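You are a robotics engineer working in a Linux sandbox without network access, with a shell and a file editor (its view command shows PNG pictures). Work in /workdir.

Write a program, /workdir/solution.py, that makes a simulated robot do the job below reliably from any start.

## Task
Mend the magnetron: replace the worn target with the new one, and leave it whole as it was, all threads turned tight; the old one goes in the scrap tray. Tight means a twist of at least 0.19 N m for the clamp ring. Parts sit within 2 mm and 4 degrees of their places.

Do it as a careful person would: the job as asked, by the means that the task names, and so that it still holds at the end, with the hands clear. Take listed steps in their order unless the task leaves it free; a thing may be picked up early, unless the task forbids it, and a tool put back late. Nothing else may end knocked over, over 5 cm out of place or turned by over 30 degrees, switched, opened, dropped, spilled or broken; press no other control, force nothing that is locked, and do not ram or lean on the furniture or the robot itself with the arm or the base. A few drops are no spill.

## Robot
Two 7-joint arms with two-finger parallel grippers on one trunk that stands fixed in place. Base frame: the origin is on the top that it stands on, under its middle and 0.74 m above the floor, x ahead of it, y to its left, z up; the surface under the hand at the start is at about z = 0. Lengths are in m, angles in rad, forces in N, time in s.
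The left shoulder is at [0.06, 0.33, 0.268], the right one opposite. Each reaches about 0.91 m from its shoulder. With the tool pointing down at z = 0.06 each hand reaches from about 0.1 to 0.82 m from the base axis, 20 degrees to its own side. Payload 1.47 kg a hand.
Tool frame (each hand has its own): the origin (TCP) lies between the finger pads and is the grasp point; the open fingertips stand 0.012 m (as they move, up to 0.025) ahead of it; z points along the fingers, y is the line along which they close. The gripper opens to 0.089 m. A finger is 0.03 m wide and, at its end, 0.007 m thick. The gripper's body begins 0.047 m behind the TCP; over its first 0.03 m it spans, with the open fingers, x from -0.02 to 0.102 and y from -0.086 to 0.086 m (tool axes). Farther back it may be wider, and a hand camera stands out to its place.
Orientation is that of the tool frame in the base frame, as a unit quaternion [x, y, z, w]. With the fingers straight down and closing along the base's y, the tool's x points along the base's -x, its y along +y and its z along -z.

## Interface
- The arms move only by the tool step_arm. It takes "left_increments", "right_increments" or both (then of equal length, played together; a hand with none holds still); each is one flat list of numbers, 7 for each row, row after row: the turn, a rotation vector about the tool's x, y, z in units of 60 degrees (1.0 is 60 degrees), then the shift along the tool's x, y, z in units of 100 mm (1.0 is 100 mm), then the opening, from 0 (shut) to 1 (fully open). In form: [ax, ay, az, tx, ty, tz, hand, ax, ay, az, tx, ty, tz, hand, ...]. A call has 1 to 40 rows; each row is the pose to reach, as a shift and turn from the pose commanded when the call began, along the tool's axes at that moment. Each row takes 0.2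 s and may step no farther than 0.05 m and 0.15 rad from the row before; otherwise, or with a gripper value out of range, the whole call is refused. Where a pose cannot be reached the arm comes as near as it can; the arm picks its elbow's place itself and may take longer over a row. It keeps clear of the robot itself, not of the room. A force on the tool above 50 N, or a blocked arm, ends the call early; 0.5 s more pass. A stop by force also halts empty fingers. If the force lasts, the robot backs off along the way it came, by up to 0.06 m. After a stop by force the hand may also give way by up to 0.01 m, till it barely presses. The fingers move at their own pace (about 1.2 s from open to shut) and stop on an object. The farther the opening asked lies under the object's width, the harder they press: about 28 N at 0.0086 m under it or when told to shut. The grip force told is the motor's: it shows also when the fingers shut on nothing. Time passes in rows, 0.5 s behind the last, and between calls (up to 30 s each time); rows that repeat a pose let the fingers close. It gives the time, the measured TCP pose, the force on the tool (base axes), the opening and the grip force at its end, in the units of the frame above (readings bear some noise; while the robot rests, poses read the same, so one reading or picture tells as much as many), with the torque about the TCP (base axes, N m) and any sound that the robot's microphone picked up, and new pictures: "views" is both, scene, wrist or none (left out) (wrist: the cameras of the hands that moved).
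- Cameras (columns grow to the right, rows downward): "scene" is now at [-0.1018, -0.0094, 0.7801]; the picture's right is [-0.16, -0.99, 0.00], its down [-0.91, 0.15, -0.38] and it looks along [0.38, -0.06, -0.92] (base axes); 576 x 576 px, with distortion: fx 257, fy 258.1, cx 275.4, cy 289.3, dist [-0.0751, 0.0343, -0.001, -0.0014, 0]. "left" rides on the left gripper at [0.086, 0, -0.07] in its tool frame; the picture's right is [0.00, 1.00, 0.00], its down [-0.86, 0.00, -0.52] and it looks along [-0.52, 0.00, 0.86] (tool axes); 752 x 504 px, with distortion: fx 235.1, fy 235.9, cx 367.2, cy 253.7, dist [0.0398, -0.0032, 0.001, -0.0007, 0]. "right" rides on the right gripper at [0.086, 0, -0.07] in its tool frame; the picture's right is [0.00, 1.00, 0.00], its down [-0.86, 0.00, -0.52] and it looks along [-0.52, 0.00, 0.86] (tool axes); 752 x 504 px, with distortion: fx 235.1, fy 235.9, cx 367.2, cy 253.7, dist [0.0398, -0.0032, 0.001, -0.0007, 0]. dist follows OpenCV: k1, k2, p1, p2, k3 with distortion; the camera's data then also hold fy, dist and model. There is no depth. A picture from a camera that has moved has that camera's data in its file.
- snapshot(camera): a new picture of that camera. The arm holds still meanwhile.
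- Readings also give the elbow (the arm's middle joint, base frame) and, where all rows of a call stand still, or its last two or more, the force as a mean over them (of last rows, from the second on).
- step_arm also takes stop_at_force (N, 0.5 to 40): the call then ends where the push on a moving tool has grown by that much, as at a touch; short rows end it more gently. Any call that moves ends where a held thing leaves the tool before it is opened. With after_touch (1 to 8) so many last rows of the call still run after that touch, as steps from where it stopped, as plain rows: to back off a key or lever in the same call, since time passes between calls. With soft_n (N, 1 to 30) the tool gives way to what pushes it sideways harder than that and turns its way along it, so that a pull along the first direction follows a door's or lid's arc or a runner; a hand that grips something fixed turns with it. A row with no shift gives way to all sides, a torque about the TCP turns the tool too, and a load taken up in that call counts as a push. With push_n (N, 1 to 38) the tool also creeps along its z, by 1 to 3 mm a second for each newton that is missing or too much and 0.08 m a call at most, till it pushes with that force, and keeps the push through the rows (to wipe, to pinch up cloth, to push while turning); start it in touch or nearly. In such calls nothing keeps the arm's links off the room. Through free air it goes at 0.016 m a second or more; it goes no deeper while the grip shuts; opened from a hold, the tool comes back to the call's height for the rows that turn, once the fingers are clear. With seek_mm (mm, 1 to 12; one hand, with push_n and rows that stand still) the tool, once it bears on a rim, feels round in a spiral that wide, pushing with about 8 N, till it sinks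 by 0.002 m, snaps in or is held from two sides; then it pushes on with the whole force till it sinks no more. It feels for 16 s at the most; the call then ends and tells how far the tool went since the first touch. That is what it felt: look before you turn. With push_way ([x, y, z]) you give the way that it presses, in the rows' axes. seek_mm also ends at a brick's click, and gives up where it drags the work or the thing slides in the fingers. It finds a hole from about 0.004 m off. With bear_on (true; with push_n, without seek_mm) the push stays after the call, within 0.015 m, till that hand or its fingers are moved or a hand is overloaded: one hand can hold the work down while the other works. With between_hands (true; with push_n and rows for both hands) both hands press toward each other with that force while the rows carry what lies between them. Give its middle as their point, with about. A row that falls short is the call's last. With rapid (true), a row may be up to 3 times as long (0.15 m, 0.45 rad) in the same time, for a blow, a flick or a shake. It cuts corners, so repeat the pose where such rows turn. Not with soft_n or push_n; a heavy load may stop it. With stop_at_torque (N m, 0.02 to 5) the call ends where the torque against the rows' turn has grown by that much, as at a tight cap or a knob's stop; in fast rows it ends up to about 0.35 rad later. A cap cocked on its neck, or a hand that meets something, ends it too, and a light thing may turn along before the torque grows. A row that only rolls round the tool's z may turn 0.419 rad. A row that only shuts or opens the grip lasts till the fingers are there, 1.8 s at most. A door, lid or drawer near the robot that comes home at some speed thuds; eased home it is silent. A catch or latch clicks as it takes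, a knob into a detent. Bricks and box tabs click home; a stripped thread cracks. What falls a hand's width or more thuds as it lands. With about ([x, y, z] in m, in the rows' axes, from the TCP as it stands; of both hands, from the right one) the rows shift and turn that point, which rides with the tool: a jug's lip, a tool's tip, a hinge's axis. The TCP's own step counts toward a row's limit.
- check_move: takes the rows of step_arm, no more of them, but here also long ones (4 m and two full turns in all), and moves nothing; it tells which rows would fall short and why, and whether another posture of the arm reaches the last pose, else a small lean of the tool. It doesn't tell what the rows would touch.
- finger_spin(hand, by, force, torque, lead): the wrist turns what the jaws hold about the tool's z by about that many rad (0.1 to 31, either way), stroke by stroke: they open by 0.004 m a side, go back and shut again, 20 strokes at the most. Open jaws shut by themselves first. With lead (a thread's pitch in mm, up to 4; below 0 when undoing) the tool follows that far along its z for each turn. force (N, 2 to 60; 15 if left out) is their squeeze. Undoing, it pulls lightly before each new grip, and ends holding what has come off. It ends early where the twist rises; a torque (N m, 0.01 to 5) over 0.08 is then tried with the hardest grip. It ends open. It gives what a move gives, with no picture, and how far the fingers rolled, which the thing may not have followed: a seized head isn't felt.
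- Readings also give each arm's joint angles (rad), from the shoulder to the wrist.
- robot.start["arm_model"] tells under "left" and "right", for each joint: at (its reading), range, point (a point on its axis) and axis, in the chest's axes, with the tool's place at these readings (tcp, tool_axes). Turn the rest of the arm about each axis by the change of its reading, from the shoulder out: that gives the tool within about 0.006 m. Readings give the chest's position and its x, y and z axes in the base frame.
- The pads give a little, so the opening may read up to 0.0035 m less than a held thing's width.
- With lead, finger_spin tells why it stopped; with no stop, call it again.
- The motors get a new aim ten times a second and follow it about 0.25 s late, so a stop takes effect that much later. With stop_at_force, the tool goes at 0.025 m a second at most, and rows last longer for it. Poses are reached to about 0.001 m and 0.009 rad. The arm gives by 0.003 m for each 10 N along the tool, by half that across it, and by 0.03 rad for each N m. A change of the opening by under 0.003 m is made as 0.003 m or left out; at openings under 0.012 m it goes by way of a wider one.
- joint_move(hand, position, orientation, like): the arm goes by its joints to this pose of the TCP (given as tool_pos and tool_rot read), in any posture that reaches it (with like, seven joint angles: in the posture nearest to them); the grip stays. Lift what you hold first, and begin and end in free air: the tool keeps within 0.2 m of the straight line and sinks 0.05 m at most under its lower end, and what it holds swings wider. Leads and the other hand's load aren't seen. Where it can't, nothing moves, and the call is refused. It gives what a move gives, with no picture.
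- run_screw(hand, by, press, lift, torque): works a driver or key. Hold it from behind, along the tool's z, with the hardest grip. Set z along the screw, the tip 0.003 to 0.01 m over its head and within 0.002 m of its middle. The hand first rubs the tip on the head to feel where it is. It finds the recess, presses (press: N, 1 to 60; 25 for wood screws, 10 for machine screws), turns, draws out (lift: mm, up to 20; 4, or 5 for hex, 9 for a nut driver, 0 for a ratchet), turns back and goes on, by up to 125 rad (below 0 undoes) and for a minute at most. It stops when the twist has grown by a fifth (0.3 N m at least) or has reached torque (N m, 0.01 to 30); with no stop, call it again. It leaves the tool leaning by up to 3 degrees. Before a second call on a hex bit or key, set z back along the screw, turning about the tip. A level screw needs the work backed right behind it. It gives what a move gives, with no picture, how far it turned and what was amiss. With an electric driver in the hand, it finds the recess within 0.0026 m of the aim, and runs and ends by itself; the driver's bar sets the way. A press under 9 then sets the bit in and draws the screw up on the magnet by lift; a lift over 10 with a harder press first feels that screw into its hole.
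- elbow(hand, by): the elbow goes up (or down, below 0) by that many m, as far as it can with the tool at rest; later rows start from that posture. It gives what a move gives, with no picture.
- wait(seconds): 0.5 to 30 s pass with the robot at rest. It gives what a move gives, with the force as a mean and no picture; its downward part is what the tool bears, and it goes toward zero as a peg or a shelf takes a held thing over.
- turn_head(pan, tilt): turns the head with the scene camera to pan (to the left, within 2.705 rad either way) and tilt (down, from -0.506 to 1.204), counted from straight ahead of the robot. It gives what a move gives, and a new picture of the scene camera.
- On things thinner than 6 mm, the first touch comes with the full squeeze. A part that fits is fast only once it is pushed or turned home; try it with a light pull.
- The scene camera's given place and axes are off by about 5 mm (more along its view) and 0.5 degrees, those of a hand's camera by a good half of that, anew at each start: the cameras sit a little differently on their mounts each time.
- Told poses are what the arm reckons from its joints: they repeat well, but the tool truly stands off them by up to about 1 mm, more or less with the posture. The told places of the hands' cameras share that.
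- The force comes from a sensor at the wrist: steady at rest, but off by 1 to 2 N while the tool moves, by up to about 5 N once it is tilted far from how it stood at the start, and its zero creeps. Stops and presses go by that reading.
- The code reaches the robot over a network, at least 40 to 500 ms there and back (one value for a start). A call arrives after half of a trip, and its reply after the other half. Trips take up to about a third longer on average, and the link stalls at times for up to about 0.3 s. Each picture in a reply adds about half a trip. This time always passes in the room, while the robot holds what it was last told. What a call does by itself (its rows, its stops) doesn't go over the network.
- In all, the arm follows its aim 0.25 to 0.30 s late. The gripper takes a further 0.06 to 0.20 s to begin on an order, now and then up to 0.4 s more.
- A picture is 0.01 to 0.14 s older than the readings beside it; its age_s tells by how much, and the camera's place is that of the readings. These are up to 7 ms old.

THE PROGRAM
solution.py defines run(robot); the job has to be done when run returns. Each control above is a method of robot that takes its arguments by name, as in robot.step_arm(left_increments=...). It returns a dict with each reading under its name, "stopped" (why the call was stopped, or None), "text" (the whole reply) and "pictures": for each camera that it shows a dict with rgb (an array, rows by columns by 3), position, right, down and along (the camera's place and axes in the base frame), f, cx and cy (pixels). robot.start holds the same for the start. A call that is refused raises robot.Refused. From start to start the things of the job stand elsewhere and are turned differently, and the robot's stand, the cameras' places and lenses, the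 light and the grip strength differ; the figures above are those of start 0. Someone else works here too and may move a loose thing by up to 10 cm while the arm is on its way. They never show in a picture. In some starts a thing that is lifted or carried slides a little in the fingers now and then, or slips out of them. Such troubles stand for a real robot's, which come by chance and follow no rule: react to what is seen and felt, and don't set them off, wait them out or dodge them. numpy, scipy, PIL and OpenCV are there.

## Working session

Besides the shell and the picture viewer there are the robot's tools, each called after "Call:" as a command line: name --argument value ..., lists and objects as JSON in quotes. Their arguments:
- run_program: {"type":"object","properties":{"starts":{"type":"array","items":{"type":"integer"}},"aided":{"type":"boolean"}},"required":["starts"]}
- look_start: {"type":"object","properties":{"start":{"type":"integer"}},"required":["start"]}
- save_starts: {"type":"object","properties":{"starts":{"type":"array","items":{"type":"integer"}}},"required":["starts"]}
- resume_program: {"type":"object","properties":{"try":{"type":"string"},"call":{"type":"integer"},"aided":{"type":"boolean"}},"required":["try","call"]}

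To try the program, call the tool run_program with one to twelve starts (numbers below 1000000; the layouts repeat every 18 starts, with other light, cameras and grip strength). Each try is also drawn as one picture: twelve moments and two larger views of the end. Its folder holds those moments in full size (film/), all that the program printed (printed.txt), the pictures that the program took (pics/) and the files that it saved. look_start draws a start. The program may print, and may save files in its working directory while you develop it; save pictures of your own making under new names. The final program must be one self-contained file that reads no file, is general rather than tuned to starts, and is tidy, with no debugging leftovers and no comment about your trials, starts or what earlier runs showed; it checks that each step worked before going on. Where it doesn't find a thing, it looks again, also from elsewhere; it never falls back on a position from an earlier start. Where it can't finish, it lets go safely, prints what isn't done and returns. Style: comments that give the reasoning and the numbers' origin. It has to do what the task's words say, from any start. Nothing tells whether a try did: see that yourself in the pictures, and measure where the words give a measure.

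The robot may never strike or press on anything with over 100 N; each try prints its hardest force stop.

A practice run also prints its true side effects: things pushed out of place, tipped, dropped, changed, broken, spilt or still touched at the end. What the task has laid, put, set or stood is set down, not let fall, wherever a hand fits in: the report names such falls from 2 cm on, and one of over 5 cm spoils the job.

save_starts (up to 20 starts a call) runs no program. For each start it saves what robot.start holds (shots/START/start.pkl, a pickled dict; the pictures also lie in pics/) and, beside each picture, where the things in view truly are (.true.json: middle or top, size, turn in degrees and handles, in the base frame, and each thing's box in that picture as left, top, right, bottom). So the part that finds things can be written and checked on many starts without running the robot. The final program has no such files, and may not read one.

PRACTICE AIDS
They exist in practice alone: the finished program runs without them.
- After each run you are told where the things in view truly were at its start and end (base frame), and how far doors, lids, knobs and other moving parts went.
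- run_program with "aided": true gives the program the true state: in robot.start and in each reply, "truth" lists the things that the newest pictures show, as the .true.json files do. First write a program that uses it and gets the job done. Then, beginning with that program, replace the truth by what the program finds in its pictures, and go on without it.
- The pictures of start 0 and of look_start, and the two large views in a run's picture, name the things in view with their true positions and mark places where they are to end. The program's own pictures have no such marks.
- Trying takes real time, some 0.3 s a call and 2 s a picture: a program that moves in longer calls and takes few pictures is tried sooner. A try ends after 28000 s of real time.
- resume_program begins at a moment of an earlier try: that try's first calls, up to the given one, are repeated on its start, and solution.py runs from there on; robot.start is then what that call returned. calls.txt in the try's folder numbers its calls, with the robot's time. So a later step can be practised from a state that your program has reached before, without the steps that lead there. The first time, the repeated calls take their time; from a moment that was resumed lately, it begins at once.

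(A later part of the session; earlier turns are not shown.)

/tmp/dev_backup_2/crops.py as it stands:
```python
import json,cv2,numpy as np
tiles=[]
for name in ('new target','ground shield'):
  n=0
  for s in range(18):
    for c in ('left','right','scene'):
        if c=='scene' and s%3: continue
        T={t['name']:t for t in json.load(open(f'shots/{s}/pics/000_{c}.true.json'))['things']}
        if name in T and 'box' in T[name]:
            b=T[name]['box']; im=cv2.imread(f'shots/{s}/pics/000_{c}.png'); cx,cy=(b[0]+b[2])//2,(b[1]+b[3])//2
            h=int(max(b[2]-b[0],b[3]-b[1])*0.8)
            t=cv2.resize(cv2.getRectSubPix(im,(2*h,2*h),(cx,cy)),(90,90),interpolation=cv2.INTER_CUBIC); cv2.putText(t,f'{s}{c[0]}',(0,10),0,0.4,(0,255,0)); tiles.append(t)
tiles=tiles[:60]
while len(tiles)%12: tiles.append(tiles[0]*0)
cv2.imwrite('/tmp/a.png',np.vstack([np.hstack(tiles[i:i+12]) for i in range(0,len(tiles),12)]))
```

```bash
cd /workdir && cat dev/dbg.py dev/build.py dev/lint.py dev/ed.py dev/sum.sh dev/crops.py dev/exp_drop.py; for f in dev/v2/t1.py dev/v2/t3.py dev/v2/t4.py; do echo "## $f"; cat $f; done; ls runs
```

```text
np.set_printoptions(precision=4, suppress=True, linewidth=250)
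_log = open('log.txt', 'w'); _truth = {}; _calls = [0]
def log(*a): print(*a, file=_log, flush=True)
def mm(v): return (np.asarray(v)*1000).round(1)
_names = {'shield': 'ground shield', 'ring': 'clamp ring'}
def true(part=None):
    if part is None: return [true(n) for n in ('ground shield', 'clamp ring', 'worn target', 'new target')]
    n = getattr(part, 'name', part); t = _truth.get(_names.get(n, n))
    return t and 'TRUE@%d %s %s yaw %s tilt %s' % (t['call'], n, t['centre'], t['yaw'], t.get('tilt'))
_last = {}
def dump(part, near, fit, tag):
    import pickle, os
    t = _truth.get(_names.get(part.name, part.name))
    if _last and t:
        pickle.dump(dict(picture=_last['picture'], tool=tuple(_last['tool']), camera_axes=_last['camera_axes'], side=_last['side'], part=part.name, near=near, fit=fit and tuple(fit), truth=t, tag=tag, mounted=part.mounted), open('dump_%03d.pkl' % _calls[0], 'wb'))
def debug(robot):
    def wrap(name):
        f = getattr(robot, name)
        def g(*a, **k):
            r = f(*a, **k); _calls[0] += 1
            for t in r.get('truth', []): _truth[t['name']] = dict(t, call=_calls[0])
            if name in ('snapshot', 'turn_head'): log('      #%d' % _calls[0], name, k)
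            return r
        setattr(robot, name, g)
    for n in ('step_arm', 'snapshot', 'check_move', 'joint_move', 'turn_head', 'wait'): wrap(n)
def show(s, r, opt):
    extra = [l[:230] for l in r['text'].split('\n') if not l.startswith(('left_', 'right_', 'chest', 'head', 'clock', 'left joints', 'right joints', 'truth'))]
    A = s.tool.axes
    t = s.held and _truth.get(_names.get(s.held.name, s.held.name))
    if t and t['call'] == _calls[0]: extra.insert(0, 'HELD %s %s tilt %s' % (s.held.name, mm(A.T @ (np.array(t['centre']) + UP * s.held.height / 2 - s.tool.place)), t['tilt']))
    log('      #%d t=%.1f' % (_calls[0], r['clock']), s.side[0], mm(s.tool.place), 'e', mm(s.tool.place-s.pose[:3]), 'yaw %.0f' % np.degrees(np.arctan2(A[0, 1], -A[1, 1])), 'tilt', np.degrees(A[:2, 2]).round(1), 'F', s.force, 'Tz', s.twist, 'op', s.opening, r[s.side+'_gripper_force'], opt or '', *extra)


import sys,re
parts=[open('/workdir/dev/%s.py'%n).read() for n in ('p0_head','p1_view','p2_find','p3_arm','p4_job')]
if len(sys.argv)>1 and sys.argv[1]=='final':
    s=''.join(l for l in ''.join(parts).splitlines(True) if not l.rstrip().endswith('#DBG'))
else:
    s=parts[0]+open('/workdir/dev/dbg.py').read()+''.join(parts[1:])
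compile(s,'solution.py','exec')
open('/workdir/solution.py','w').write(s)
import ast,builtins,sys
src=open('/workdir/solution.py').read(); t=ast.parse(src)
defs=set(dir(builtins)); used={}
for n in ast.walk(t):
    if isinstance(n,(ast.FunctionDef,ast.ClassDef)): defs.add(n.name)
    elif isinstance(n,ast.arg): defs.add(n.arg)
    elif isinstance(n,ast.Name) and not isinstance(n.ctx,ast.Load): defs.add(n.id)
    elif isinstance(n,(ast.Import,ast.ImportFrom)): defs|={(a.asname or a.name).split('.')[0] for a in n.names}
    elif isinstance(n,ast.ExceptHandler) and n.name: defs.add(n.name)
    if isinstance(n,ast.Name) and isinstance(n.ctx,ast.Load): used[n.id]=n.lineno
    if isinstance(n,ast.Attribute) and isinstance(n.ctx,ast.Load): used['.'+n.attr]=n.lineno
print('undefined',[(k,v) for k,v in used.items() if k[0]!='.' and k not in defs])
print('unused',[d for d in defs-set(dir(builtins)) if d not in used and '.'+d not in used and d not in('_','run','__init__')])
attrs={n.attr for n in ast.walk(t) if isinstance(n,ast.Attribute) and not isinstance(n.ctx,ast.Load)}|defs
print('self?',[(n.attr,n.lineno) for n in ast.walk(t) if isinstance(n,ast.Attribute) and isinstance(n.value,ast.Name) and n.value.id in('self','arm','part','job','room') and n.attr not in attrs])
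print('long',[i+1 for i,l in enumerate(src.split('\n')) if len(l)>110 and not l.endswith('#DBG')][:60])
def sub(f,a,b,n=1):
    s=open(f).read(); assert a in s,(f,a); open(f,'w').write(s.replace(a,b) if n==0 else s.replace(a,b,n))
def block(f,start,end,new):
    s=open(f).read(); a=s.index(start); b=s.index(end,a+1) if end else len(s); open(f,'w').write(s[:a]+new+s[b:])
p0,p1,p2,p3,p4=['/workdir/dev/%s.py'%n for n in ('p0_head','p1_view','p2_find','p3_arm','p4_job')]
#!/bin/bash
for d in "$@"; do echo "#### $d"; grep -v '^      ' $d/log.txt | grep -v '^   candidate\|^left_\|^right_\|^chest\|^head\|^clock' | sed 's/np.float64//g; s/array//g' | cut -c1-${W:-230}; done
import sys, glob, pickle, numpy as np, cv2
src=''.join(open('/workdir/dev/%s.py'%n).read() for n in ('p0_head','p1_view'))
exec(src)
names={'shield': 'ground shield', 'ring': 'clamp ring'}
tiles=[]
for f in sys.argv[2:]:
    d=pickle.load(open(f,'rb')); v=View(d['picture']); t=d['truth'][names.get(d['part'],d['part'])]
    u=v.pixels(np.array(t['centre'])); h=int(0.06/v.grain(np.array(t['centre'])))
    img=cv2.copyMakeBorder(np.asarray(d['picture']['rgb']),300,300,300,300,cv2.BORDER_CONSTANT)
    if not (0<u[0]<752 and 0<u[1]<504): continue
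    x,y=int(u[0])+300,int(u[1])+300
    c=cv2.resize(img[y-h:y+h,x-h:x+h],(240,240),interpolation=cv2.INTER_CUBIC)
    cv2.putText(c,'%s %s t%s y%d'%(f.split('/')[1][9:],f.split('drop_')[1][:-4],t['tilt'],t['yaw']),(2,12),0,0.42,(255,255,0),1)
    tiles.append(c)
while len(tiles)%6: tiles.append(tiles[0]*0)
cv2.imwrite(sys.argv[1],np.vstack([np.hstack(tiles[i:i+6]) for i in range(0,len(tiles),6)])[...,::-1])

def run(robot):
    import pickle
    debug(robot)
    job = Job(robot)
    rng = np.random.default_rng(int(abs(robot.start["left_tool_pos"][0]) * 1e6))
    job.survey(); job.find_axis()
    def shots(part, n):
        arm = job.arm
        arm.held = None; arm.take_aim(); arm.spread(OPEN)
        arm.move(raised(arm.pose, max(0.25 - arm.pose[2], 0)), still=8)
        for k, pose in enumerate((np.array([0.3, arm.base[1] * 0.3, 0.3, 0, 0]), None, None)):
            t = _truth[_names.get(part.name, part.name)]
            if pose is None:
                yaw = (-0.7, 0.7)[k - 1] + 0.3 * np.arctan2(t['centre'][1] - arm.base[1], t['centre'][0] - arm.base[0])
                pose = np.r_[min(t['centre'][0], 0.3), t['centre'][1], 0.16 if apart(t['centre'], job.room.cathode) < 0.15 else 0.11, yaw, 0]
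                pose[2] = max(pose[2], job.room.lowest([pose], OPEN)[0])
            try: job.go(pose)
            except Trouble as e: log('nogo', e); continue
            arm.look()
            if k == 0: sc = robot.turn_head(pan=0.0, tilt=1.2)["pictures"]["scene"]
            t = _truth[_names.get(part.name, part.name)]
            pickle.dump(dict(_last, tool=tuple(_last['tool']), bias=arm.bias, truth=dict(_truth), part=part.name, scene=sc if k == 0 else None), open('drop_%s_%d_%d.pkl' % (part.name.split()[0], n, k), 'wb'))
        t = _truth[_names.get(part.name, part.name)]
        part.place = np.array(t['centre']) + UP * part.height / 2
        log('LANDED', part.name, true(part), 'from axis', mm(apart(part.place, job.room.cathode)))
        return t
    def drop(part, goal, inward):
        arm = job.arm
        way = job.route(goal)
        if way is None: raise Trouble('no way')
        rows = blend([arm.pose, *way], 0.04)
        r = np.array([apart(row, job.room.cathode) for row in rows])
        ok = np.flatnonzero((r > 0.015) & (r < 0.22))
        k = rng.choice(ok)
        rows = rows[:k + 4]
        inc = arm.increments(rows)
        v = np.array(inc[arm.side + '_increments']).reshape(-1, 7)
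        v[k:, 6] = (2 * part.radius + 0.008) / OPEN
        reply = robot.step_arm(**{arm.side + '_increments': v.ravel().tolist()})
        arm.read(reply)
        log('DROP', part.name, 'inward' if inward else 'outward', 'row r', mm(r[k]), 'z', mm(rows[k][2]))
    def cycle(part):
        for n in range(3):
            arm = job.arm
            if n == 0 and part is not job.new:
                found = job.plan(part, job.room.free_spots(part, [arm], arm.pose), 0.0)
                drop(part, raised(found[1], HOVER), False)
            else:
                job.fetch(part)
                if n == 2:
                    job.go_over(job.at_seat(part)); job.arm.travel(raised(job.at_seat(part), 0.016 if part is not job.shield else 0.055))
                    found = job.plan(part, job.room.free_spots(part, [job.arm], job.arm.pose), 0.0)
                    drop(part, raised(found[1], HOVER), False)
                else:
                    low = job.at_seat(part)
                    drop(part, raised(low, TRAVEL - low[2]), True)
            t = shots(part, n)
            if 5 < t['tilt'] < 175 or (part.hole and t['tilt'] > 5): return
    def safe(part):
        try: cycle(part)
        except Exception as e:
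            log('ENDED', repr(e))
            try: job.let_go()
            except Exception as e: log('ENDED2', repr(e))
    job.set_aside_real = job.set_aside
    for step, part in ((job.take_off_shield, job.shield), (job.take_off_ring, job.ring)):
        job.set_aside = lambda: None
        step(); job.set_aside = job.set_aside_real
        safe(part)
    job.fetch(job.worn); safe(job.worn)
    safe(job.new)
## dev/v2/t1.py
import sys, glob, pickle, time, numpy as np, cv2
exec(''.join(open('/workdir/dev/v2/%s.py'%n).read() for n in ('p0_head','p1_view','p2_find')))
np.set_printoptions(precision=2, suppress=True, linewidth=250)
names={'shield': 'ground shield', 'ring': 'clamp ring'}
parts={p.name:p for p in make_parts()}
CAMERA = np.array([0.086, 0.0, -0.07])
def load(f):
    d=pickle.load(open(f,'rb')); p,A=d['tool']
    v=View(d['picture'],Frame(p+A@(CAMERA-(d['bias'] if d.get('bias') is not None else 0)),A@d['camera_axes']))
    return d,v,d['truth'][names.get(d['part'],d['part'])],parts[d['part']]
def tile(d,v,c,part,fit,text):
    u=v.pixels(c); h=int(0.05/v.grain(c)); s=200/(2*h)
    img=cv2.copyMakeBorder(np.asarray(d['picture']['rgb']),400,400,400,400,cv2.BORDER_CONSTANT)
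    x,y=int(u[0]),int(u[1])
    im=cv2.resize(img[y+400-h:y+400+h,x+400-h:x+400+h],(200,200),interpolation=cv2.INTER_CUBIC)
    for q in v.pixels(fit.place+outline(part,fit.axis,v.place-fit.place,48)[0]):
        cv2.circle(im,tuple(((q+0.5-[x-h,y-h])*s).astype(int).tolist()),1,(0,255,255),-1)
    cv2.putText(im,text,(2,12),0,0.4,(255,255,0),1)
    return im
def sheet(tiles,name,n=8):
    while len(tiles)%n: tiles.append(tiles[0]*0)
    cv2.imwrite(name,np.vstack([np.hstack(tiles[i:i+n]) for i in range(0,len(tiles),n)])[...,::-1])
if __name__=='__main__':
    tiles=[]
    for f in sys.argv[1:]:
        d,v,t,part=load(f); c=np.array(t['centre']); u=v.pixels(c)
        if not (0<u[0]<752 and 0<u[1]<504): continue
        t0=time.time()
        fits=match(v,part,c+[0.005,-0.005,0],0.02,stances(part,6),[0.0,0.01] if c[2]<0.08 else [0.1,0.11,0.12])
        ref=sorted([refine(v,part,m.place,m.axis) for m in fits[:6]],key=lambda f:-f.score)
        b=ref[0]; tilt=lambda f:int(np.degrees(np.arccos(f.axis[2])))
        print(f[14:],'true',t['tilt'],'| match',[(round(m.score,2),tilt(m)) for m in fits[:3]],'| fit',[(round(float(m.score),2),tilt(m)) for m in ref],'err',((b.place-c)*1000).round(),'%.1fs'%(time.time()-t0))
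        tiles.append(tile(d,v,c,part,b,f[14:].replace('drop_','')[:-4]))
    sheet(tiles,'/tmp/a.png')
## dev/v2/t3.py
exec(open('/workdir/dev/v2/t1.py').read().split("if __name__")[0])
part=parts['ring']
for f in sorted(glob.glob('runs/018_start*/drop_ring_?_[12].pkl')+glob.glob('runs/01[78]*/dump_*.pkl')):
    d=pickle.load(open(f,'rb'))
    if d['part']!='ring' or 'start9' in f or 'start11' in f: continue
    t=d['truth']['clamp ring'] if 'drop' in f else d['truth']
    if t['tilt']==90: continue
    p,A=d['tool']; v=View(d['picture'],Frame(p+A@CAMERA,A@d['camera_axes'])); c=np.array(t['centre'])
    out=[]
    for m in match(v,part,c,0.01,[a for a in stances(part,6) if a[2]>0.5],[c[2]-0.009])[:2]:
        r=refine(v,part,m.place,m.axis); top=r.place+r.axis*0.009; ways=spokes(r.axis,32)
        a=np.nan_to_num([v.sample(v.lab,top+ways*q) for q in (0.0200,0.021,0.022,0.023)])
        e=np.linalg.norm(np.ptp(a,axis=0),axis=1)
        out.append(np.percentile(e,[25,50,75]).round())
    print(f[5:],t['tilt'],*out)
## dev/v2/t4.py
exec(open('/workdir/dev/v2/t1.py').read().split("if __name__")[0])
from multiprocessing import Pool
cv2.setNumThreads(1)
def one(f):
    d,v,t,part=load(f); c=np.array(t['centre']); out=[]
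    for view in (v, View(d['scene'])):
        t0=time.time(); found=sorted(candidates(view,part,0.0,stances(part)),key=lambda m:-m.score)
        hit=[m for m in found if apart(m.place,c)<0.02]; miss=[m for m in found if apart(m.place,c)>0.04]
        out.append('%s true %s n=%d %.1fs hit %.2f | '%(f[14:],t['tilt'],len(found),time.time()-t0,hit[0].score if hit else 0)+' '.join('%.2f@(%d,%d)'%(m.score,*(m.place[:2]*1000)) for m in miss[:5]))
    return '\n'.join(out)
with Pool(2) as p: print('\n'.join(p.map(one,sys.argv[1:])))
002_start0
003_start0
004_start0
005_start0
006_start0
007_start0
008_start0
009_start0
009_start1
009_start10
009_start2
009_start20
009_start21
009_start22
009_start23
010_start1
011_start10
012_start0
013_start0
013_start1
014_start0
014_start1
015_start1
015_start2
016_start1
016_start10
016_start2
016_start3
016_start4
016_start8
017_start1
017_start2
017_start4
018_start11
018_start12
018_start13
018_start3
018_start5
018_start6
018_start7
018_start9
019_start1
```

```bash
cd /workdir && python3 dev/build.py && python3 dev/lint.py && cp -r dev /tmp/dev_backup_3
```

```text
undefined []
unused ['os']
self? []
long [103, 115, 118, 119, 425, 426, 829, 1132]
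```

Call:
run_program --starts '[3,5,6,7,9,11,12,13,14,15,16,17]' --aided true

```text
start 3: the program ran to its end; ended at 3004 s after 2462 calls; force stops 0; side effects: none; picture: runs/020_start3/film.png
truly, at the start (base frame, m): new target middle [0.21, 0.013, 0.023], turned -79.0 degrees; clamp ring middle [0.15, 0.2, 0.121], turned -90.0 degrees; ground shield middle [0.15, 0.2, 0.11], turned -90.0 degrees; worn target middle [0.15, 0.2, 0.123], turned -90.0 degrees; scrap top [0.19, 0.44, 0.004], turned -90.0 degrees; leaflet middle [0.443, 0.252, 0.133], turned -97.0 degrees; target rest middle [0.207, 0.012, 0.009], turned -79.0 degrees; scrap tray middle [0.19, 0.44, 0.011], turned -90.0 degrees
truly, at the end (base frame, m): new target middle [0.15, 0.2, 0.123], turned -168.0 degrees; clamp ring middle [0.15, 0.2, 0.121], turned -26.0 degrees; ground shield middle [0.15, 0.2, 0.11], turned -90.0 degrees; worn target middle [0.195, 0.46, 0.009], turned -30.0 degrees; scrap top [0.19, 0.44, 0.004], turned -90.0 degrees

start 5: the program ran to its end; ended at 649 s after 320 calls; force stops 0; side effects: none; picture: runs/020_start5/film.png
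truly, at the start (base frame, m): new target middle [0.212, -0.032, 0.023], turned -84.0 degrees; clamp ring middle [0.15, 0.2, 0.121], turned -90.0 degrees; ground shield middle [0.15, 0.2, 0.11], turned -90.0 degrees; worn target middle [0.15, 0.2, 0.123], turned -90.0 degrees; scrap top [0.19, 0.44, 0.004], turned -90.0 degrees; leaflet middle [0.439, 0.276, 0.133], turned -76.0 degrees; target rest middle [0.209, -0.032, 0.009], turned -84.0 degrees
truly, at the end (base frame, m): new target middle [0.15, 0.2, 0.123], turned -159.0 degrees; clamp ring middle [0.15, 0.2, 0.121], turned -27.0 degrees; ground shield middle [0.15, 0.2, 0.11], turned -89.0 degrees; worn target middle [0.203, 0.46, 0.009], turned -30.0 degrees; scrap top [0.19, 0.44, 0.004], turned -90.0 degrees

start 6: the program ran to its end; ended at 650 s after 321 calls; force stops 0; side effects: none; picture: runs/020_start6/film.png
truly, at the start (base frame, m): new target middle [0.198, -0.059, 0.023], turned -103.0 degrees; clamp ring middle [0.15, 0.2, 0.121], turned -90.0 degrees; ground shield middle [0.15, 0.2, 0.11], turned -90.0 degrees; worn target middle [0.15, 0.2, 0.123], turned -90.0 degrees; leaflet middle [0.413, 0.255, 0.133], turned -79.0 degrees; vacuum fitting middle [0.552, 0.644, 0.02], turned -93.0 degrees; swab tub middle [0.548, 0.738, 0.069], turned -93.0 degrees; scrap tray middle [0.19, 0.44, 0.011], turned -90.0 degrees; target rest middle [0.195, -0.058, 0.009], turned -103.0 degrees
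truly, at the end (base frame, m): new target middle [0.15, 0.2, 0.123], turned -178.0 degrees; clamp ring middle [0.15, 0.2, 0.121], turned -42.0 degrees; ground shield middle [0.15, 0.2, 0.11], turned -95.0 degrees; worn target middle [0.202, 0.46, 0.009], turned -30.0 degrees; scrap top [0.19, 0.44, 0.004], turned -90.0 degrees

start 7: the program ran to its end; ended at 834 s after 529 calls; force stops 0; side effects: mg ring is still touched; picture: runs/020_start7/film.png
truly, at the start (base frame, m): new target middle [0.2, 0.036, 0.023], turned -78.0 degrees; clamp ring middle [0.15, 0.2, 0.121], turned -90.0 degrees; ground shield middle [0.15, 0.2, 0.11], turned -90.0 degrees; worn target middle [0.15, 0.2, 0.123], turned -90.0 degrees; scrap top [0.19, 0.44, 0.004], turned -90.0 degrees; leaflet middle [0.439, 0.278, 0.133], turned -100.0 degrees; target rest middle [0.198, 0.035, 0.009], turned -78.0 degrees; swab tub middle [0.548, 0.738, 0.069], turned -93.0 degrees; scrap tray middle [0.19, 0.44, 0.011], turned -90.0 degrees; vacuum fitting middle [0.552, 0.644, 0.02], turned -93.0 degrees
truly, at the end (base frame, m): new target middle [0.15, 0.2, 0.123], turned -156.0 degrees; clamp ring middle [0.111, 0.266, 0.032], turned -137.0 degrees; ground shield middle [0.36, -0.018, 0.025], turned -123.0 degrees; worn target middle [0.202, 0.46, 0.009], turned -30.0 degrees; scrap top [0.19, 0.44, 0.004], turned -90.0 degrees; leaflet middle [0.439, 0.278, 0.133], turned -100.0 degrees; target rest middle [0.199, 0.036, 0.009], turned -78.0 degrees; scrap tray middle [0.19, 0.44, 0.011], turned -90.0 degrees
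Stopped: neither arm reaches the ring. Not done: tightening the clamp ring, pressing the shield home.

start 9: the program ran to its end; ended at 674 s after 331 calls; force stops 0; side effects: none; picture: runs/020_start9/film.png
truly, at the start (base frame, m): new target middle [0.184, 0.054, 0.023], turned -75.0 degrees; clamp ring middle [0.15, 0.2, 0.121], turned -90.0 degrees; ground shield middle [0.15, 0.2, 0.11], turned -90.0 degrees; worn target middle [0.15, 0.2, 0.123], turned -90.0 degrees; scrap top [0.19, 0.44, 0.004], turned -90.0 degrees; leaflet middle [0.406, 0.26, 0.133], turned -101.0 degrees; target rest middle [0.181, 0.053, 0.009], turned -75.0 degrees; swab tub middle [0.548, 0.738, 0.069], turned -93.0 degrees; vacuum fitting middle [0.552, 0.644, 0.02], turned -93.0 degrees; scrap tray middle [0.19, 0.44, 0.011], turned -90.0 degrees
truly, at the end (base frame, m): new target middle [0.15, 0.2, 0.123], turned -148.0 degrees; clamp ring middle [0.15, 0.2, 0.121], turned -26.0 degrees; ground shield middle [0.15, 0.2, 0.11], turned -138.0 degrees; worn target middle [0.199, 0.464, 0.009], turned -30.0 degrees; scrap top [0.19, 0.441, 0.004], turned -90.0 degrees

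start 11: the program ran to its end; ended at 649 s after 355 calls; force stops 0; side effects: none; picture: runs/020_start11/film.png
truly, at the start (base frame, m): new target middle [0.155, -0.049, 0.023], turned -65.0 degrees; clamp ring middle [0.15, 0.2, 0.121], turned -90.0 degrees; ground shield middle [0.15, 0.2, 0.11], turned -90.0 degrees; worn target middle [0.15, 0.2, 0.123], turned -90.0 degrees; scrap top [0.19, 0.44, 0.004], turned -90.0 degrees; leaflet middle [0.419, 0.253, 0.133], turned -96.0 degrees; scrap tray middle [0.19, 0.44, 0.011], turned -90.0 degrees; vacuum fitting middle [0.552, 0.644, 0.02], turned -93.0 degrees; swab tub middle [0.548, 0.738, 0.069], turned -93.0 degrees
truly, at the end (base frame, m): new target middle [0.15, 0.2, 0.123], turned -155.0 degrees; clamp ring middle [0.15, 0.2, 0.121], turned -101.0 degrees; ground shield middle [0.15, 0.2, 0.11], turned -91.0 degrees; worn target middle [0.202, 0.456, 0.009], turned -30.0 degrees; scrap top [0.19, 0.44, 0.004], turned -90.0 degrees

start 12: the program ran to its end; ended at 833 s after 466 calls; force stops 0; side effects: none; picture: runs/020_start12/film.png
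truly, at the start (base frame, m): new target middle [0.273, -0.355, 0.023], turned -93.0 degrees; clamp ring middle [0.15, -0.2, 0.121], turned -90.0 degrees; ground shield middle [0.15, -0.2, 0.11], turned -90.0 degrees; worn target middle [0.15, -0.2, 0.123], turned -90.0 degrees; scrap top [0.19, 0.04, 0.004], turned -90.0 degrees; leaflet middle [0.467, -0.257, 0.133], turned -100.0 degrees; target rest middle [0.27, -0.355, 0.009], turned -93.0 degrees; scrap tray middle [0.19, 0.04, 0.011], turned -90.0 degrees
truly, at the end (base frame, m): new target middle [0.15, -0.2, 0.123], turned -33.0 degrees; clamp ring middle [0.15, -0.2, 0.121], turned -25.0 degrees; ground shield middle [0.15, -0.2, 0.11], turned -90.0 degrees; worn target middle [0.187, 0.036, 0.009], turned -45.0 degrees; scrap top [0.19, 0.04, 0.004], turned -90.0 degrees; swab tub middle [0.548, 0.338, 0.069], turned -93.0 degrees

start 13: the program ran to its end; ended at 758 s after 329 calls; force stops 0; side effects: none; picture: runs/020_start13/film.png
truly, at the start (base frame, m): new target middle [0.16, 0.031, 0.023], turned -62.0 degrees; clamp ring middle [0.15, 0.2, 0.121], turned -90.0 degrees; ground shield middle [0.15, 0.2, 0.11], turned -90.0 degrees; worn target middle [0.15, 0.2, 0.123], turned -90.0 degrees; scrap top [0.19, 0.44, 0.004], turned -90.0 degrees; leaflet middle [0.463, 0.3, 0.133], turned -95.0 degrees; target rest middle [0.158, 0.03, 0.009], turned -62.0 degrees; vacuum fitting middle [0.552, 0.644, 0.02], turned -93.0 degrees; scrap tray middle [0.19, 0.44, 0.011], turned -90.0 degrees; swab tub middle [0.548, 0.738, 0.069], turned -93.0 degrees
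truly, at the end (base frame, m): new target middle [0.15, 0.2, 0.123], turned -136.0 degrees; clamp ring middle [0.15, 0.2, 0.121], turned -38.0 degrees; ground shield middle [0.15, 0.2, 0.11], turned -91.0 degrees; worn target middle [0.198, 0.461, 0.009], turned -30.0 degrees; scrap top [0.19, 0.44, 0.004], turned -90.0 degrees

start 14: the program ran to its end; ended at 657 s after 339 calls; force stops 0; side effects: none; picture: runs/020_start14/film.png
truly, at the start (base frame, m): new target middle [0.158, -0.039, 0.023], turned -62.0 degrees; clamp ring middle [0.15, 0.2, 0.121], turned -90.0 degrees; ground shield middle [0.15, 0.2, 0.11], turned -90.0 degrees; worn target middle [0.15, 0.2, 0.123], turned -90.0 degrees; scrap top [0.19, 0.44, 0.004], turned -90.0 degrees; leaflet middle [0.466, 0.253, 0.133], turned -100.0 degrees; target rest middle [0.155, -0.041, 0.009], turned -62.0 degrees; vacuum fitting middle [0.552, 0.644, 0.02], turned -93.0 degrees; swab tub middle [0.548, 0.738, 0.069], turned -93.0 degrees
truly, at the end (base frame, m): new target middle [0.15, 0.2, 0.123], turned -151.0 degrees; clamp ring middle [0.15, 0.2, 0.121], turned -26.0 degrees; ground shield middle [0.15, 0.2, 0.11], turned -90.0 degrees; worn target middle [0.198, 0.46, 0.009], turned -83.0 degrees; scrap top [0.19, 0.44, 0.004], turned -90.0 degrees

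start 15: the program ran to its end; ended at 621 s after 315 calls; force stops 0; side effects: none; picture: runs/020_start15/film.png
truly, at the start (base frame, m): new target middle [0.227, 0.001, 0.023], turned -95.0 degrees; clamp ring middle [0.15, 0.2, 0.121], turned -90.0 degrees; ground shield middle [0.15, 0.2, 0.11], turned -90.0 degrees; worn target middle [0.15, 0.2, 0.123], turned -90.0 degrees; scrap top [0.19, 0.44, 0.004], turned -90.0 degrees; leaflet middle [0.418, 0.315, 0.133], turned -106.0 degrees; scrap tray middle [0.19, 0.44, 0.011], turned -90.0 degrees; target rest middle [0.224, 0.002, 0.009], turned -95.0 degrees
truly, at the end (base frame, m): new target middle [0.15, 0.2, 0.123], turned -168.0 degrees; clamp ring middle [0.15, 0.2, 0.121], turned -25.0 degrees; ground shield middle [0.15, 0.2, 0.11], turned -91.0 degrees; worn target middle [0.198, 0.461, 0.009], turned -30.0 degrees; scrap top [0.19, 0.44, 0.004], turned -90.0 degrees

start 16: the program ran to its end; ended at 355 s after 182 calls; force stops 0; side effects: none; picture: runs/020_start16/film.png
truly, at the start (base frame, m): new target middle [0.242, -0.345, 0.023], turned -112.0 degrees; clamp ring middle [0.15, -0.1, 0.121], turned -90.0 degrees; ground shield middle [0.15, -0.1, 0.11], turned -90.0 degrees; worn target middle [0.15, -0.1, 0.123], turned -90.0 degrees; scrap top [0.19, 0.14, 0.004], turned -90.0 degrees; leaflet middle [0.487, -0.231, 0.133], turned -94.0 degrees; target rest middle [0.239, -0.344, 0.009], turned -112.0 degrees
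truly, at the end (base frame, m): new target middle [0.242, -0.345, 0.023], turned -112.0 degrees; clamp ring middle [0.359, 0.121, 0.009], turned -94.0 degrees; ground shield middle [0.321, -0.021, 0.025], turned -150.0 degrees; worn target middle [0.194, 0.143, 0.009], turned -45.0 degrees; scrap top [0.19, 0.14, 0.004], turned -90.0 degrees; leaflet middle [0.487, -0.231, 0.133], turned -94.0 degrees; target rest middle [0.239, -0.344, 0.009], turned -112.0 degrees
Stopped: neither arm reaches the new target. Not done: fitting the new target, tightening the clamp ring, pressing the shield home.

start 17: the program ran to its end; ended at 739 s after 318 calls; force stops 0; side effects: none; picture: runs/020_start17/film.png
truly, at the start (base frame, m): new target middle [0.138, -0.027, 0.023], turned -127.0 degrees; clamp ring middle [0.15, 0.2, 0.121], turned -90.0 degrees; ground shield middle [0.15, 0.2, 0.11], turned -90.0 degrees; worn target middle [0.15, 0.2, 0.123], turned -90.0 degrees; scrap top [0.19, 0.44, 0.004], turned -90.0 degrees; leaflet middle [0.447, 0.226, 0.133], turned -81.0 degrees; scrap tray middle [0.19, 0.44, 0.011], turned -90.0 degrees; target rest middle [0.136, -0.025, 0.009], turned -127.0 degrees
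truly, at the end (base frame, m): new target middle [0.15, 0.2, 0.123], turned 145.0 degrees; clamp ring middle [0.15, 0.2, 0.121], turned -27.0 degrees; ground shield middle [0.15, 0.2, 0.11], turned -91.0 degrees; worn target middle [0.198, 0.465, 0.009], turned -30.0 degrees; scrap top [0.19, 0.441, 0.004], turned -90.0 degrees
```

```bash
cd /workdir && W=200 dev/sum.sh runs/020_start7 | tail -42; W=200 dev/sum.sh runs/020_start16 | tail -22
```

```text
   sought [-1.9  7.1 11.7]
   measure gauge ring score 0.41 [150.2 205.7 149.7] None TRUE@311 ring [0.145, 0.211, 0.137] yaw 101.0 tilt 180
   gap 11.6
!! TROUBLE Trouble("the clamp ring doesn't go onto its thread") 
== fit_ring
   measure sight ring score 0.75 [ 202.7 -117.7   27. ] (([ 199.5, -119. ,   18.9]), ([6.1, 8.1]), (0.4)) TRUE@319 ring [0.195, -0.123, 0.011] yaw 175.0 tilt 180
found ring ((0.22988628149032592), ([ 0.198 , -0.1181,  0.018 ])) TRUE@319 ring [0.195, -0.123, 0.011] yaw 175.0 tilt 180
   measure sight ring score 0.77 [ 201.2 -117.8   24. ] (([ 200.1, -118.2,   20.6]), ([3.3, 8.7]), (0.44)) TRUE@319 ring [0.195, -0.123, 0.011] yaw 175.0 tilt 180
   measure sight ring score 0.69 [ 203.2 -117.2   26.1] (([ 200.4, -117.7,   21.1]), ([1.6, 6.1]), (0.35)) TRUE@319 ring [0.195, -0.123, 0.011] yaw 175.0 tilt 180
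found ring ((0.105974543094635), ([ 0.1989, -0.1189,  0.018 ])) TRUE@319 ring [0.195, -0.123, 0.011] yaw 175.0 tilt 180
   measure gauge ring score 0.51 [157.9 193.6 157.9] (([160.5, 192.2, 161.4]), ([ 0.5, -0.1]), (0.49)) TRUE@337 ring [0.148, 0.204, 0.137] yaw 102.0 tilt 180
   hold [12.9  0.2  1.9] nominal [0.  0.  8.5]
   offered at [-2.7  2.4  1. ] TRUE@361 ring [0.134, 0.216, 0.128] yaw 90.0 tilt 131
   sought [-5.9  6.9 -1.4]
   measure gauge ring score 0.26 [130.7 223.7 118.4] None TRUE@363 ring [0.13, 0.221, 0.126] yaw 93.0 tilt 131
   gap -1.7
!! TROUBLE Lost('the ring is not between the fingers') TRUE@366 ring [0.036, 0.121, 0.009] yaw -90.0 tilt 180
== fit_ring
found ring ((0.7925804615020752), ([0.0428, 0.1286, 0.018 ])) TRUE@373 ring [0.036, 0.121, 0.009] yaw -90.0 tilt 180
   measure sight ring score 0.74 [ 33.1 116.1  27. ] (([ 36.4, 119.8,  18.4]), ([-0.8, -0.1]), (0.6)) TRUE@411 ring [0.036, 0.121, 0.009] yaw -90.0 tilt 180
   measure sight ring score 0.69 [ 29.4 112.9  30. ] (([ 28.3, 110.5,  31.6]), ([-3. ,  2.8]), (0.38)) TRUE@413 ring [0.036, 0.121, 0.009] yaw -90.0 tilt 180
found ring ((0.059639084339141835), ([0.0243, 0.108 , 0.036 ])) TRUE@413 ring [0.036, 0.121, 0.009] yaw -90.0 tilt 180
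!! TROUBLE Lost('the ring is not in sight') TRUE@413 ring [0.036, 0.121, 0.009] yaw -90.0 tilt 180
== fit_ring
found ring ((0.7648199558258056), ([0.0448, 0.1261, 0.018 ])) TRUE@420 ring [0.036, 0.121, 0.009] yaw -90.0 tilt 180
   measure sight ring score 0.75 [ 33.7 116.5  27. ] (([ 34.3, 116.1,  28.4]), ([-2.2,  6.9]), (0.42)) TRUE@464 ring [0.036, 0.121, 0.009] yaw -90.0 tilt 180
   measure sight ring score 0.65 [ 28.5 113.   30. ] (([ 27.6, 113.6,  29.8]), ([ 0.9, -1. ]), (0.4)) TRUE@466 ring [0.036, 0.121, 0.009] yaw -90.0 tilt 180
   measure sight ring score 0.77 [ 202.6 -122.9   27. ] (([ 202.9, -124. ,   30.6]), ([0.6, 7.1]), (0.4)) TRUE@484 ring [0.198, -0.119, 0.009] yaw 4.0 tilt 180
   measure sight ring score 0.77 [ 206.1 -114.3   27. ] (([ 203.8, -114.6,   19.8]), ([5.6, 9.4]), (0.44)) TRUE@495 ring [0.198, -0.119, 0.009] yaw 4.0 tilt 180
   measure sight ring score 0.72 [ 206.1 -114.2   20.1] (([ 203.2, -115.8,   17. ]), ([0.7, 1.8]), (0.36)) TRUE@497 ring [0.198, -0.119, 0.009] yaw 4.0 tilt 180
found ring ((0.21853094100952147), ([ 0.2044, -0.1146,  0.018 ])) TRUE@497 ring [0.198, -0.119, 0.009] yaw 4.0 tilt 180
   measure gauge ring score 0.46 [155.9 193.1 161.8] None TRUE@505 ring [0.145, 0.205, 0.141] yaw -71.0 tilt 180
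   offered at [ 0.3  1.2 -6.9] TRUE@515 ring [0.145, 0.207, 0.137] yaw -72.0 tilt 180
   sought [-1.4  3.1 -6.9]
   measure gauge ring score 0.28 [132.9 223.2 110.1] None TRUE@517 ring [0.145, 0.209, 0.137] yaw -75.0 tilt 180
   gap -7.0
!! TROUBLE Lost('the ring is not between the fingers') TRUE@520 ring [0.111, 0.266, 0.032] yaw -137.0 tilt 92
== fit_ring
found ring ((0.2637327790260315), ([0.094 , 0.2693, 0.018 ])) TRUE@527 ring [0.111, 0.266, 0.032] yaw -137.0 tilt 92
!! TROUBLE Trouble('neither arm reaches the ring') 
== fit_ring
!! TROUBLE Trouble('neither arm reaches the ring') 
tray 0.8573958277702332 [0.194 0.14  0.   ] 0.0 TRUE@145 scrap tray [0.19, 0.14, 0.011] yaw -90.0 tilt 0
   measure sight worn target score 0.78 [196.7 143.7  14. ] (([194.3, 144. ,   9.1]), ([ 4.7, -1.3]), (0.79)) TRUE@155 worn target [0.194, 0.143, 0.009] yaw -45.0 tilt 0
tray 0.8712725043296814 [0.194 0.14  0.   ] 0.0 TRUE@156 scrap tray [0.19, 0.14, 0.011] yaw -90.0 tilt 0
== fit_new_target
   measure sight new target score 0.16 [ 245.5 -347.7   13. ] None TRUE@161 new target [0.242, -0.345, 0.023] yaw -112.0 tilt 0
found new target (0.0, None) TRUE@161 new target [0.242, -0.345, 0.023] yaw -112.0 tilt 0
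!! TROUBLE Lost('the new target is not in sight') TRUE@161 new target [0.242, -0.345, 0.023] yaw -112.0 tilt 0
== fit_new_target
found new target ((0.533845591545105), ([ 0.2358, -0.3485,  0.01  ])) TRUE@170 new target [0.242, -0.345, 0.023] yaw -112.0 tilt 0
!! TROUBLE Trouble('neither arm reaches the new target') 
== fit_new_target
!! TROUBLE Trouble('neither arm reaches the new target') 
== fit_new_target
!! TROUBLE Trouble('neither arm reaches the new target') 
== fit_new_target
!! TROUBLE Trouble('neither arm reaches the new target') 
== fit_new_target
!! TROUBLE Trouble('neither arm reaches the new target') 
== fit_new_target
!! TROUBLE Trouble('neither arm reaches the new target') 
== fit_new_target
!! TROUBLE Trouble('neither arm reaches the new target') 
```

```bash
cd /workdir && W=170 dev/sum.sh runs/020_start3 | grep -v measure | head -60; for d in runs/020_start*; do echo $d $(grep -c '^      check' $d/log.txt) $(grep '^!!' $d/log.txt | cut -c1-150 | head -3); done
```

```text
#### runs/020_start3
== survey
leaflet 0.9300389289855957 [0.3543 0.2711 0.    ] -8.0 TRUE@6 leaflet [0.443, 0.252, 0.133] yaw -97.0 tilt 0
found shield ((1.281640076637268), ([0.151 , 0.1998, 0.135 ])) TRUE@11 shield [0.15, 0.2, 0.11] yaw -90.0 tilt 0
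tray 0.9873366355895996 [0.186 0.44  0.   ] 0.0 TRUE@5 scrap tray [0.19, 0.44, 0.011] yaw -90.0 tilt 0
found new target ((1.6203102707862855), ([0.212 , 0.0152, 0.028 ])) TRUE@11 new target [0.21, 0.013, 0.023] yaw -79.0 tilt 0
== find_axis
free yaws [-123. -110.  -97.  -84.  -71.  -58.  -45.  -32.  -19.   -6.    7.   20.   33.   46.]
axis by sight [149.9 199.9   0. ]
axis by touch [149.8 199.9  -0.9] [-0.1  0.1 -0.1] [-105.  -45.   15.]
== take_off_shield
bias shield [-1.5  0.2  5.6]
== take_off_ring
bias ring [-3.6  0.2  6.9]
ring free after 10
== scrap_worn_target
tray 0.7634505033493042 [0.186 0.436 0.   ] 0.0 TRUE@2298 scrap tray [0.19, 0.44, 0.011] yaw -90.0 tilt 0
tray 0.8597881197929382 [0.186 0.436 0.   ] 0.0 TRUE@2307 scrap tray [0.19, 0.44, 0.011] yaw -90.0 tilt 0
== fit_new_target
   hold [ 0.9  0.1 17.7] nominal [ 0.  0. 18.]
   offered at [-0.2  0.3  2.1] TRUE@2332 new target [0.148, 0.202, 0.125] yaw -169.0 tilt 1
   sought [ 1.3 -1.8  0.5]
   hold [ 0.1  0.2 18.5] nominal [-0.  0. 18.]
   gap -0.3
   pushes [2.2 5.1 4.9 6.9]
   target off by [ 3.   0.1 -1.1]
== fit_ring
   hold [-1.6  0.3  9.2] nominal [0.  0.  8.5]
   offered at [0.3 0.2 7.1] TRUE@2362 ring [0.151, 0.2, 0.129] yaw -33.0 tilt 0
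   sought [-0.9  0.6  1.9]
   hold [-1.3  0.3  9. ] nominal [0.  0.  8.5]
   gap 2.1
   turned 1063.70340662527 TRUE@2401 ring [0.15, 0.2, 0.121] yaw -18.0 tilt 0
   twist 0.31 TRUE@2406 ring [0.15, 0.2, 0.121] yaw -26.0 tilt 0
   ring off by [ 0.3 -0.2 -0.1]
== fit_shield
   hold [-1.4  0.1 -7.6] nominal [ 0.   0.  -7.9]
   offered at [-0.2  0.2  1.4] TRUE@2429 shield [0.15, 0.2, 0.111] yaw -90.0 tilt 0
   sought [ 0.6 -0.9  1.6]
   hold [-0.7  0.  -7.9] nominal [-0.3  0.  -7.9]
   gap 1.9
   shield proud by 1.1
   pressed [ 0.6 -9.2 23. ] True
   shield proud by 0.0
runs/020_start11 58 !! TROUBLE Trouble('the right arm finds no way')
runs/020_start12 171
runs/020_start13 42
runs/020_start14 48 !! TROUBLE Lost('the worn target slipped out of the fingers') TRUE@152 worn target [0.241, 0.307, 0.005] yaw -68.0 tilt 0
runs/020_start15 42
runs/020_start16 33 !! TROUBLE Lost('the new target is not in sight') TRUE@161 new target [0.242, -0.345, 0.023] yaw -112.0 tilt 0 !! TROUBLE Trouble('neither arm reaches the new target') !! TROUBLE Trouble('neither arm reaches the new target')
runs/020_start17 42
runs/020_start3 42
runs/020_start5 42
runs/020_start6 42
runs/020_start7 124 !! TROUBLE Trouble("the new target doesn't go into its pocket") !! TROUBLE Lost('the ring slipped out of the fingers') TRUE@246 ring [0.199, -0.12, 0.025] yaw 42.0 tilt 0 !! TROUBLE Trouble('the ring has been moved')
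runs/020_start9 45 !! TROUBLE Lost('the shield is not in sight') TRUE@270 shield [0.243, -0.098, 0.025] yaw -62.0 tilt 0
```

```bash
cd /workdir && grep -n 'bias shield' runs/020_start3/log.txt; awk '/bias shield/{f=1} f{n++; if(n<16||(n>40&&n<48)||(n%300==0)) print}' runs/020_start3/log.txt | cut -c1-260; grep -n '== take_off_ring\|ring free\|== scrap' runs/020_start3/log.txt
```

```text
78:   measure bias shield score 0.85 [148.2 201.5 128.1] (array([148.6, 200.8, 128.5]), array([-0.9,  0.2]), np.float64(0.61)) TRUE@58 shield [0.15, 0.2, 0.11] yaw -90.0 tilt 0
79:bias shield [-1.5  0.2  5.6]
   measure bias shield score 0.85 [148.2 201.5 128.1] (array([148.6, 200.8, 128.5]), array([-0.9,  0.2]), np.float64(0.61)) TRUE@58 shield [0.15, 0.2, 0.11] yaw -90.0 tilt 0
bias shield [-1.5  0.2  5.6]
      #59 t=96.8 r [150.1 199.8 126.1] e [ 0.3 -0.1 -0.1] yaw -45 tilt [ 0. -0.] F [0.  0.  0.6] Tz 0.02 op 0.0581 27.8 
      #60 t=98.6 r [149.4 199.7 142.4] e [-0.4 -0.2  0.2] yaw -45 tilt [ 0. -0.] F [-0.5 -0.2 -2. ] Tz -0.01 op 0.0581 27.7  HELD shield [-0.5  0.1 -8.6] tilt 0 heard: pop
      check [ 0.36  -0.06   0.038 -0.262  0.   ] every row is in reach
      check [ 0.36  -0.06   0.102 -0.262  0.   ] every row is in reach
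      #63 t=102.3 r [359.5 -59.8 102.2] e [-0.5  0.2  0.1] yaw -15 tilt [-0.2 -0.1] F [ 0.1 -0.2 -2.2] Tz -0.01 op 0.0581 26.9  HELD shield [-0.5  0.3 -8.8] tilt 0
      #64 t=104.8 r [360.5 -60.6  56.8] e [ 0.5 -0.6 -0.3] yaw -15 tilt [0.1 0.2] F [ 0.   0.2 -1.9] Tz 0.0 op 0.0581 28.0 {'stop_at_force': 4} HELD shield [-0.6 -0.5 -9.2] tilt 0
      #65 t=109.0 r [359.9 -60.7  41.6] e [-0.1 -0.7  9.5] yaw -15 tilt [0.3 0.2] F [ 0.  0. -2.] Tz 0.0 op 0.0581 28.0 {'stop_at_force': 3} HELD shield [ 0.2  0.2 -8.4] tilt 0 stopped in row 18 (right hand): the force on the tool changed by as much as was ask
      #66 t=110.1 r [360.1 -59.4  41. ] e [0.1 0.6 0.1] yaw -15 tilt [0.3 0.2] F [ 0.1 -0.1 -1.2] Tz 0.0 op 0.0581 27.7  HELD shield [-0.2 -0.4 -9. ] tilt 0
      #67 t=111.1 r [360.2 -59.2  40.9] e [0.2 0.8 0.7] yaw -15 tilt [0.1 0.1] F [-0.4 -0.2  2.6] Tz 0.01 op 0.0581 27.8  HELD shield [-0.2 -0.2 -9.1] tilt 0
      #68 t=113.1 r [359.9 -59.6  41. ] e [-0.1  0.4  0.8] yaw -15 tilt [0.1 0.1] F [0.  0.2 0. ] Tz 0.0 op 0.0724 0.0 
      #69 t=114.8 r [360.  -59.9 101.4] e [ 0.   0.1 -0.7] yaw -15 tilt [0.1 0.1] F [0.2 0.  0.1] Tz 0.0 op 0.0724 0.1 
      #70 t=115.7 r [360.2 -59.9 101.2] e [ 0.2  0.1 -0.9] yaw -15 tilt [0.1 0.1] F [ 0.1  0.4 -0.1] Tz 0.0 op 0.0724 0.0 {'views': 'wrist'}
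   measure sight shield score 0.95 [359.6 -60.1  47. ] (array([359.7, -59.8,  47.7]), array([-1.3, -0.9]), np.float64(0.85)) TRUE@70 shield [0.36, -0.06, 0.025] yaw -60.0 tilt 0
      #93 t=170.0 r [150.1 200.2 137.7] e [ 0.3  0.3 -2.7] yaw 15 tilt [ 0.  -0.1] F [ 0.8  1.7 -3.2] Tz 0.0 op 0.048 27.9  HELD ring [-0.1  0.2  6.7] tilt 0
      #94 t=171.4 r [150.1 200.2 137.7] e [  0.3   0.3 -10.7] yaw 15 tilt [ 0.  -0.1] F [ 0. -1.  0.] Tz 0.03 op 0.048 27.4 {'stop_at_force': 4} HELD ring [-0.1  0.2  6.7] tilt 0 stopped in row 4 (right hand): the force on the tool changed by as much as was as
      #95 t=172.8 r [150.1 200.2 137.6] e [ 0.3  0.3 -3. ] yaw 15 tilt [ 0.  -0.1] F [0.1 0.2 0.2] Tz 0.01 op 0.0616 0.1 
      #96 t=176.9 r [149.9 199.7 136.3] e [ 0.1 -0.2 -2.9] yaw -105 tilt [-0.  -0.3] F [0.1 0.2 0.1] Tz 0.0 op 0.0616 0.0 
      #97 t=178.8 r [149.7 199.4 137.9] e [-0.1 -0.5 -1.3] yaw -105 tilt [0. 0.] F [ 0.1  0.7 -0.1] Tz 0.0 op 0.0488 27.4 
      #98 t=182.8 r [150.2 200.2 138.4] e [ 0.4  0.3 -2.4] yaw 15 tilt [ 0.1 -0.1] F [ 1.9  2.8 -1. ] Tz -0.02 op 0.0488 26.9  HELD ring [-0.3  0.1  6.4] tilt 0
      #99 t=184.2 r [150.2 200.2 138.3] e [  0.4   0.3 -10.5] yaw 15 tilt [ 0.1 -0.1] F [ 0.  -0.2 -0.1] Tz 0.0 op 0.0488 27.3 {'stop_at_force': 4} HELD ring [-0.3  0.1  6.3] tilt 0 stopped in row 4 (right hand): the force on the tool changed by as much as was
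      #351 t=509.6 r [ 200.1 -140.    35.7] e [0.  0.  3.5] yaw 30 tilt [0. 0.] F [ 0.1  0.2 -0.8] Tz 0.01 op 0.048 27.6  HELD ring [-0.1 -0.1  6.7] tilt 0
      #651 t=844.7 r [ 200.1 -140.    35.7] e [0.  0.  2.8] yaw 30 tilt [0. 0.] F [ 0.4  0.1 -0.3] Tz 0.0 op 0.048 27.4  HELD ring [-0.1 -0.1  6.7] tilt 0
      #951 t=1179.5 r [ 200.1 -140.    35.7] e [0.  0.  2.1] yaw 30 tilt [0. 0.] F [ 0.4 -0.2  0.1] Tz -0.01 op 0.048 27.6  HELD ring [-0.1 -0.1  6.7] tilt 0
      #1251 t=1514.4 r [ 200.1 -140.    35.7] e [0.  0.  1.4] yaw 30 tilt [0. 0.] F [ 0.7 -0.8  0.1] Tz 0.01 op 0.048 27.7  HELD ring [-0.1 -0.1  7.7] tilt 0
      #1551 t=1849.4 r [ 200.1 -140.    35.7] e [0.  0.  0.7] yaw 30 tilt [0. 0.] F [ 0.8 -0.8 -0.1] Tz 0.01 op 0.048 27.0  HELD ring [-0.1 -0.1  7.7] tilt 0
      #1851 t=2184.9 r [ 200.1 -140.    35.7] e [ 0.1  0.  19.2] yaw 30 tilt [0. 0.] F [ 0.9 -0.2 -0.1] Tz 0.02 op 0.048 27.5 {'stop_at_force': 3} HELD ring [-0.1 -0.1  7.7] tilt 0 right hand out of reach, approached as far as the arm can: row 4 (row 4: the ar
      #2151 t=2519.3 r [ 200.1 -140.    35.7] e [0.  0.  4.2] yaw 30 tilt [0. 0.] F [ 0.6 -0.3 -0.4] Tz 0.0 op 0.048 27.1  HELD ring [-0.1 -0.1  7.7] tilt 0
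   measure sight shield score 0.96 [362.  -60.3  49.1] (array([362.1, -60.3,  49.9]), array([-1.2, -0. ]), np.float64(0.69)) TRUE@2416 shield [0.36, -0.06, 0.025] yaw -60.0 tilt 0
93:== take_off_ring
150:ring free after 10
2304:== scrap_worn_target
```

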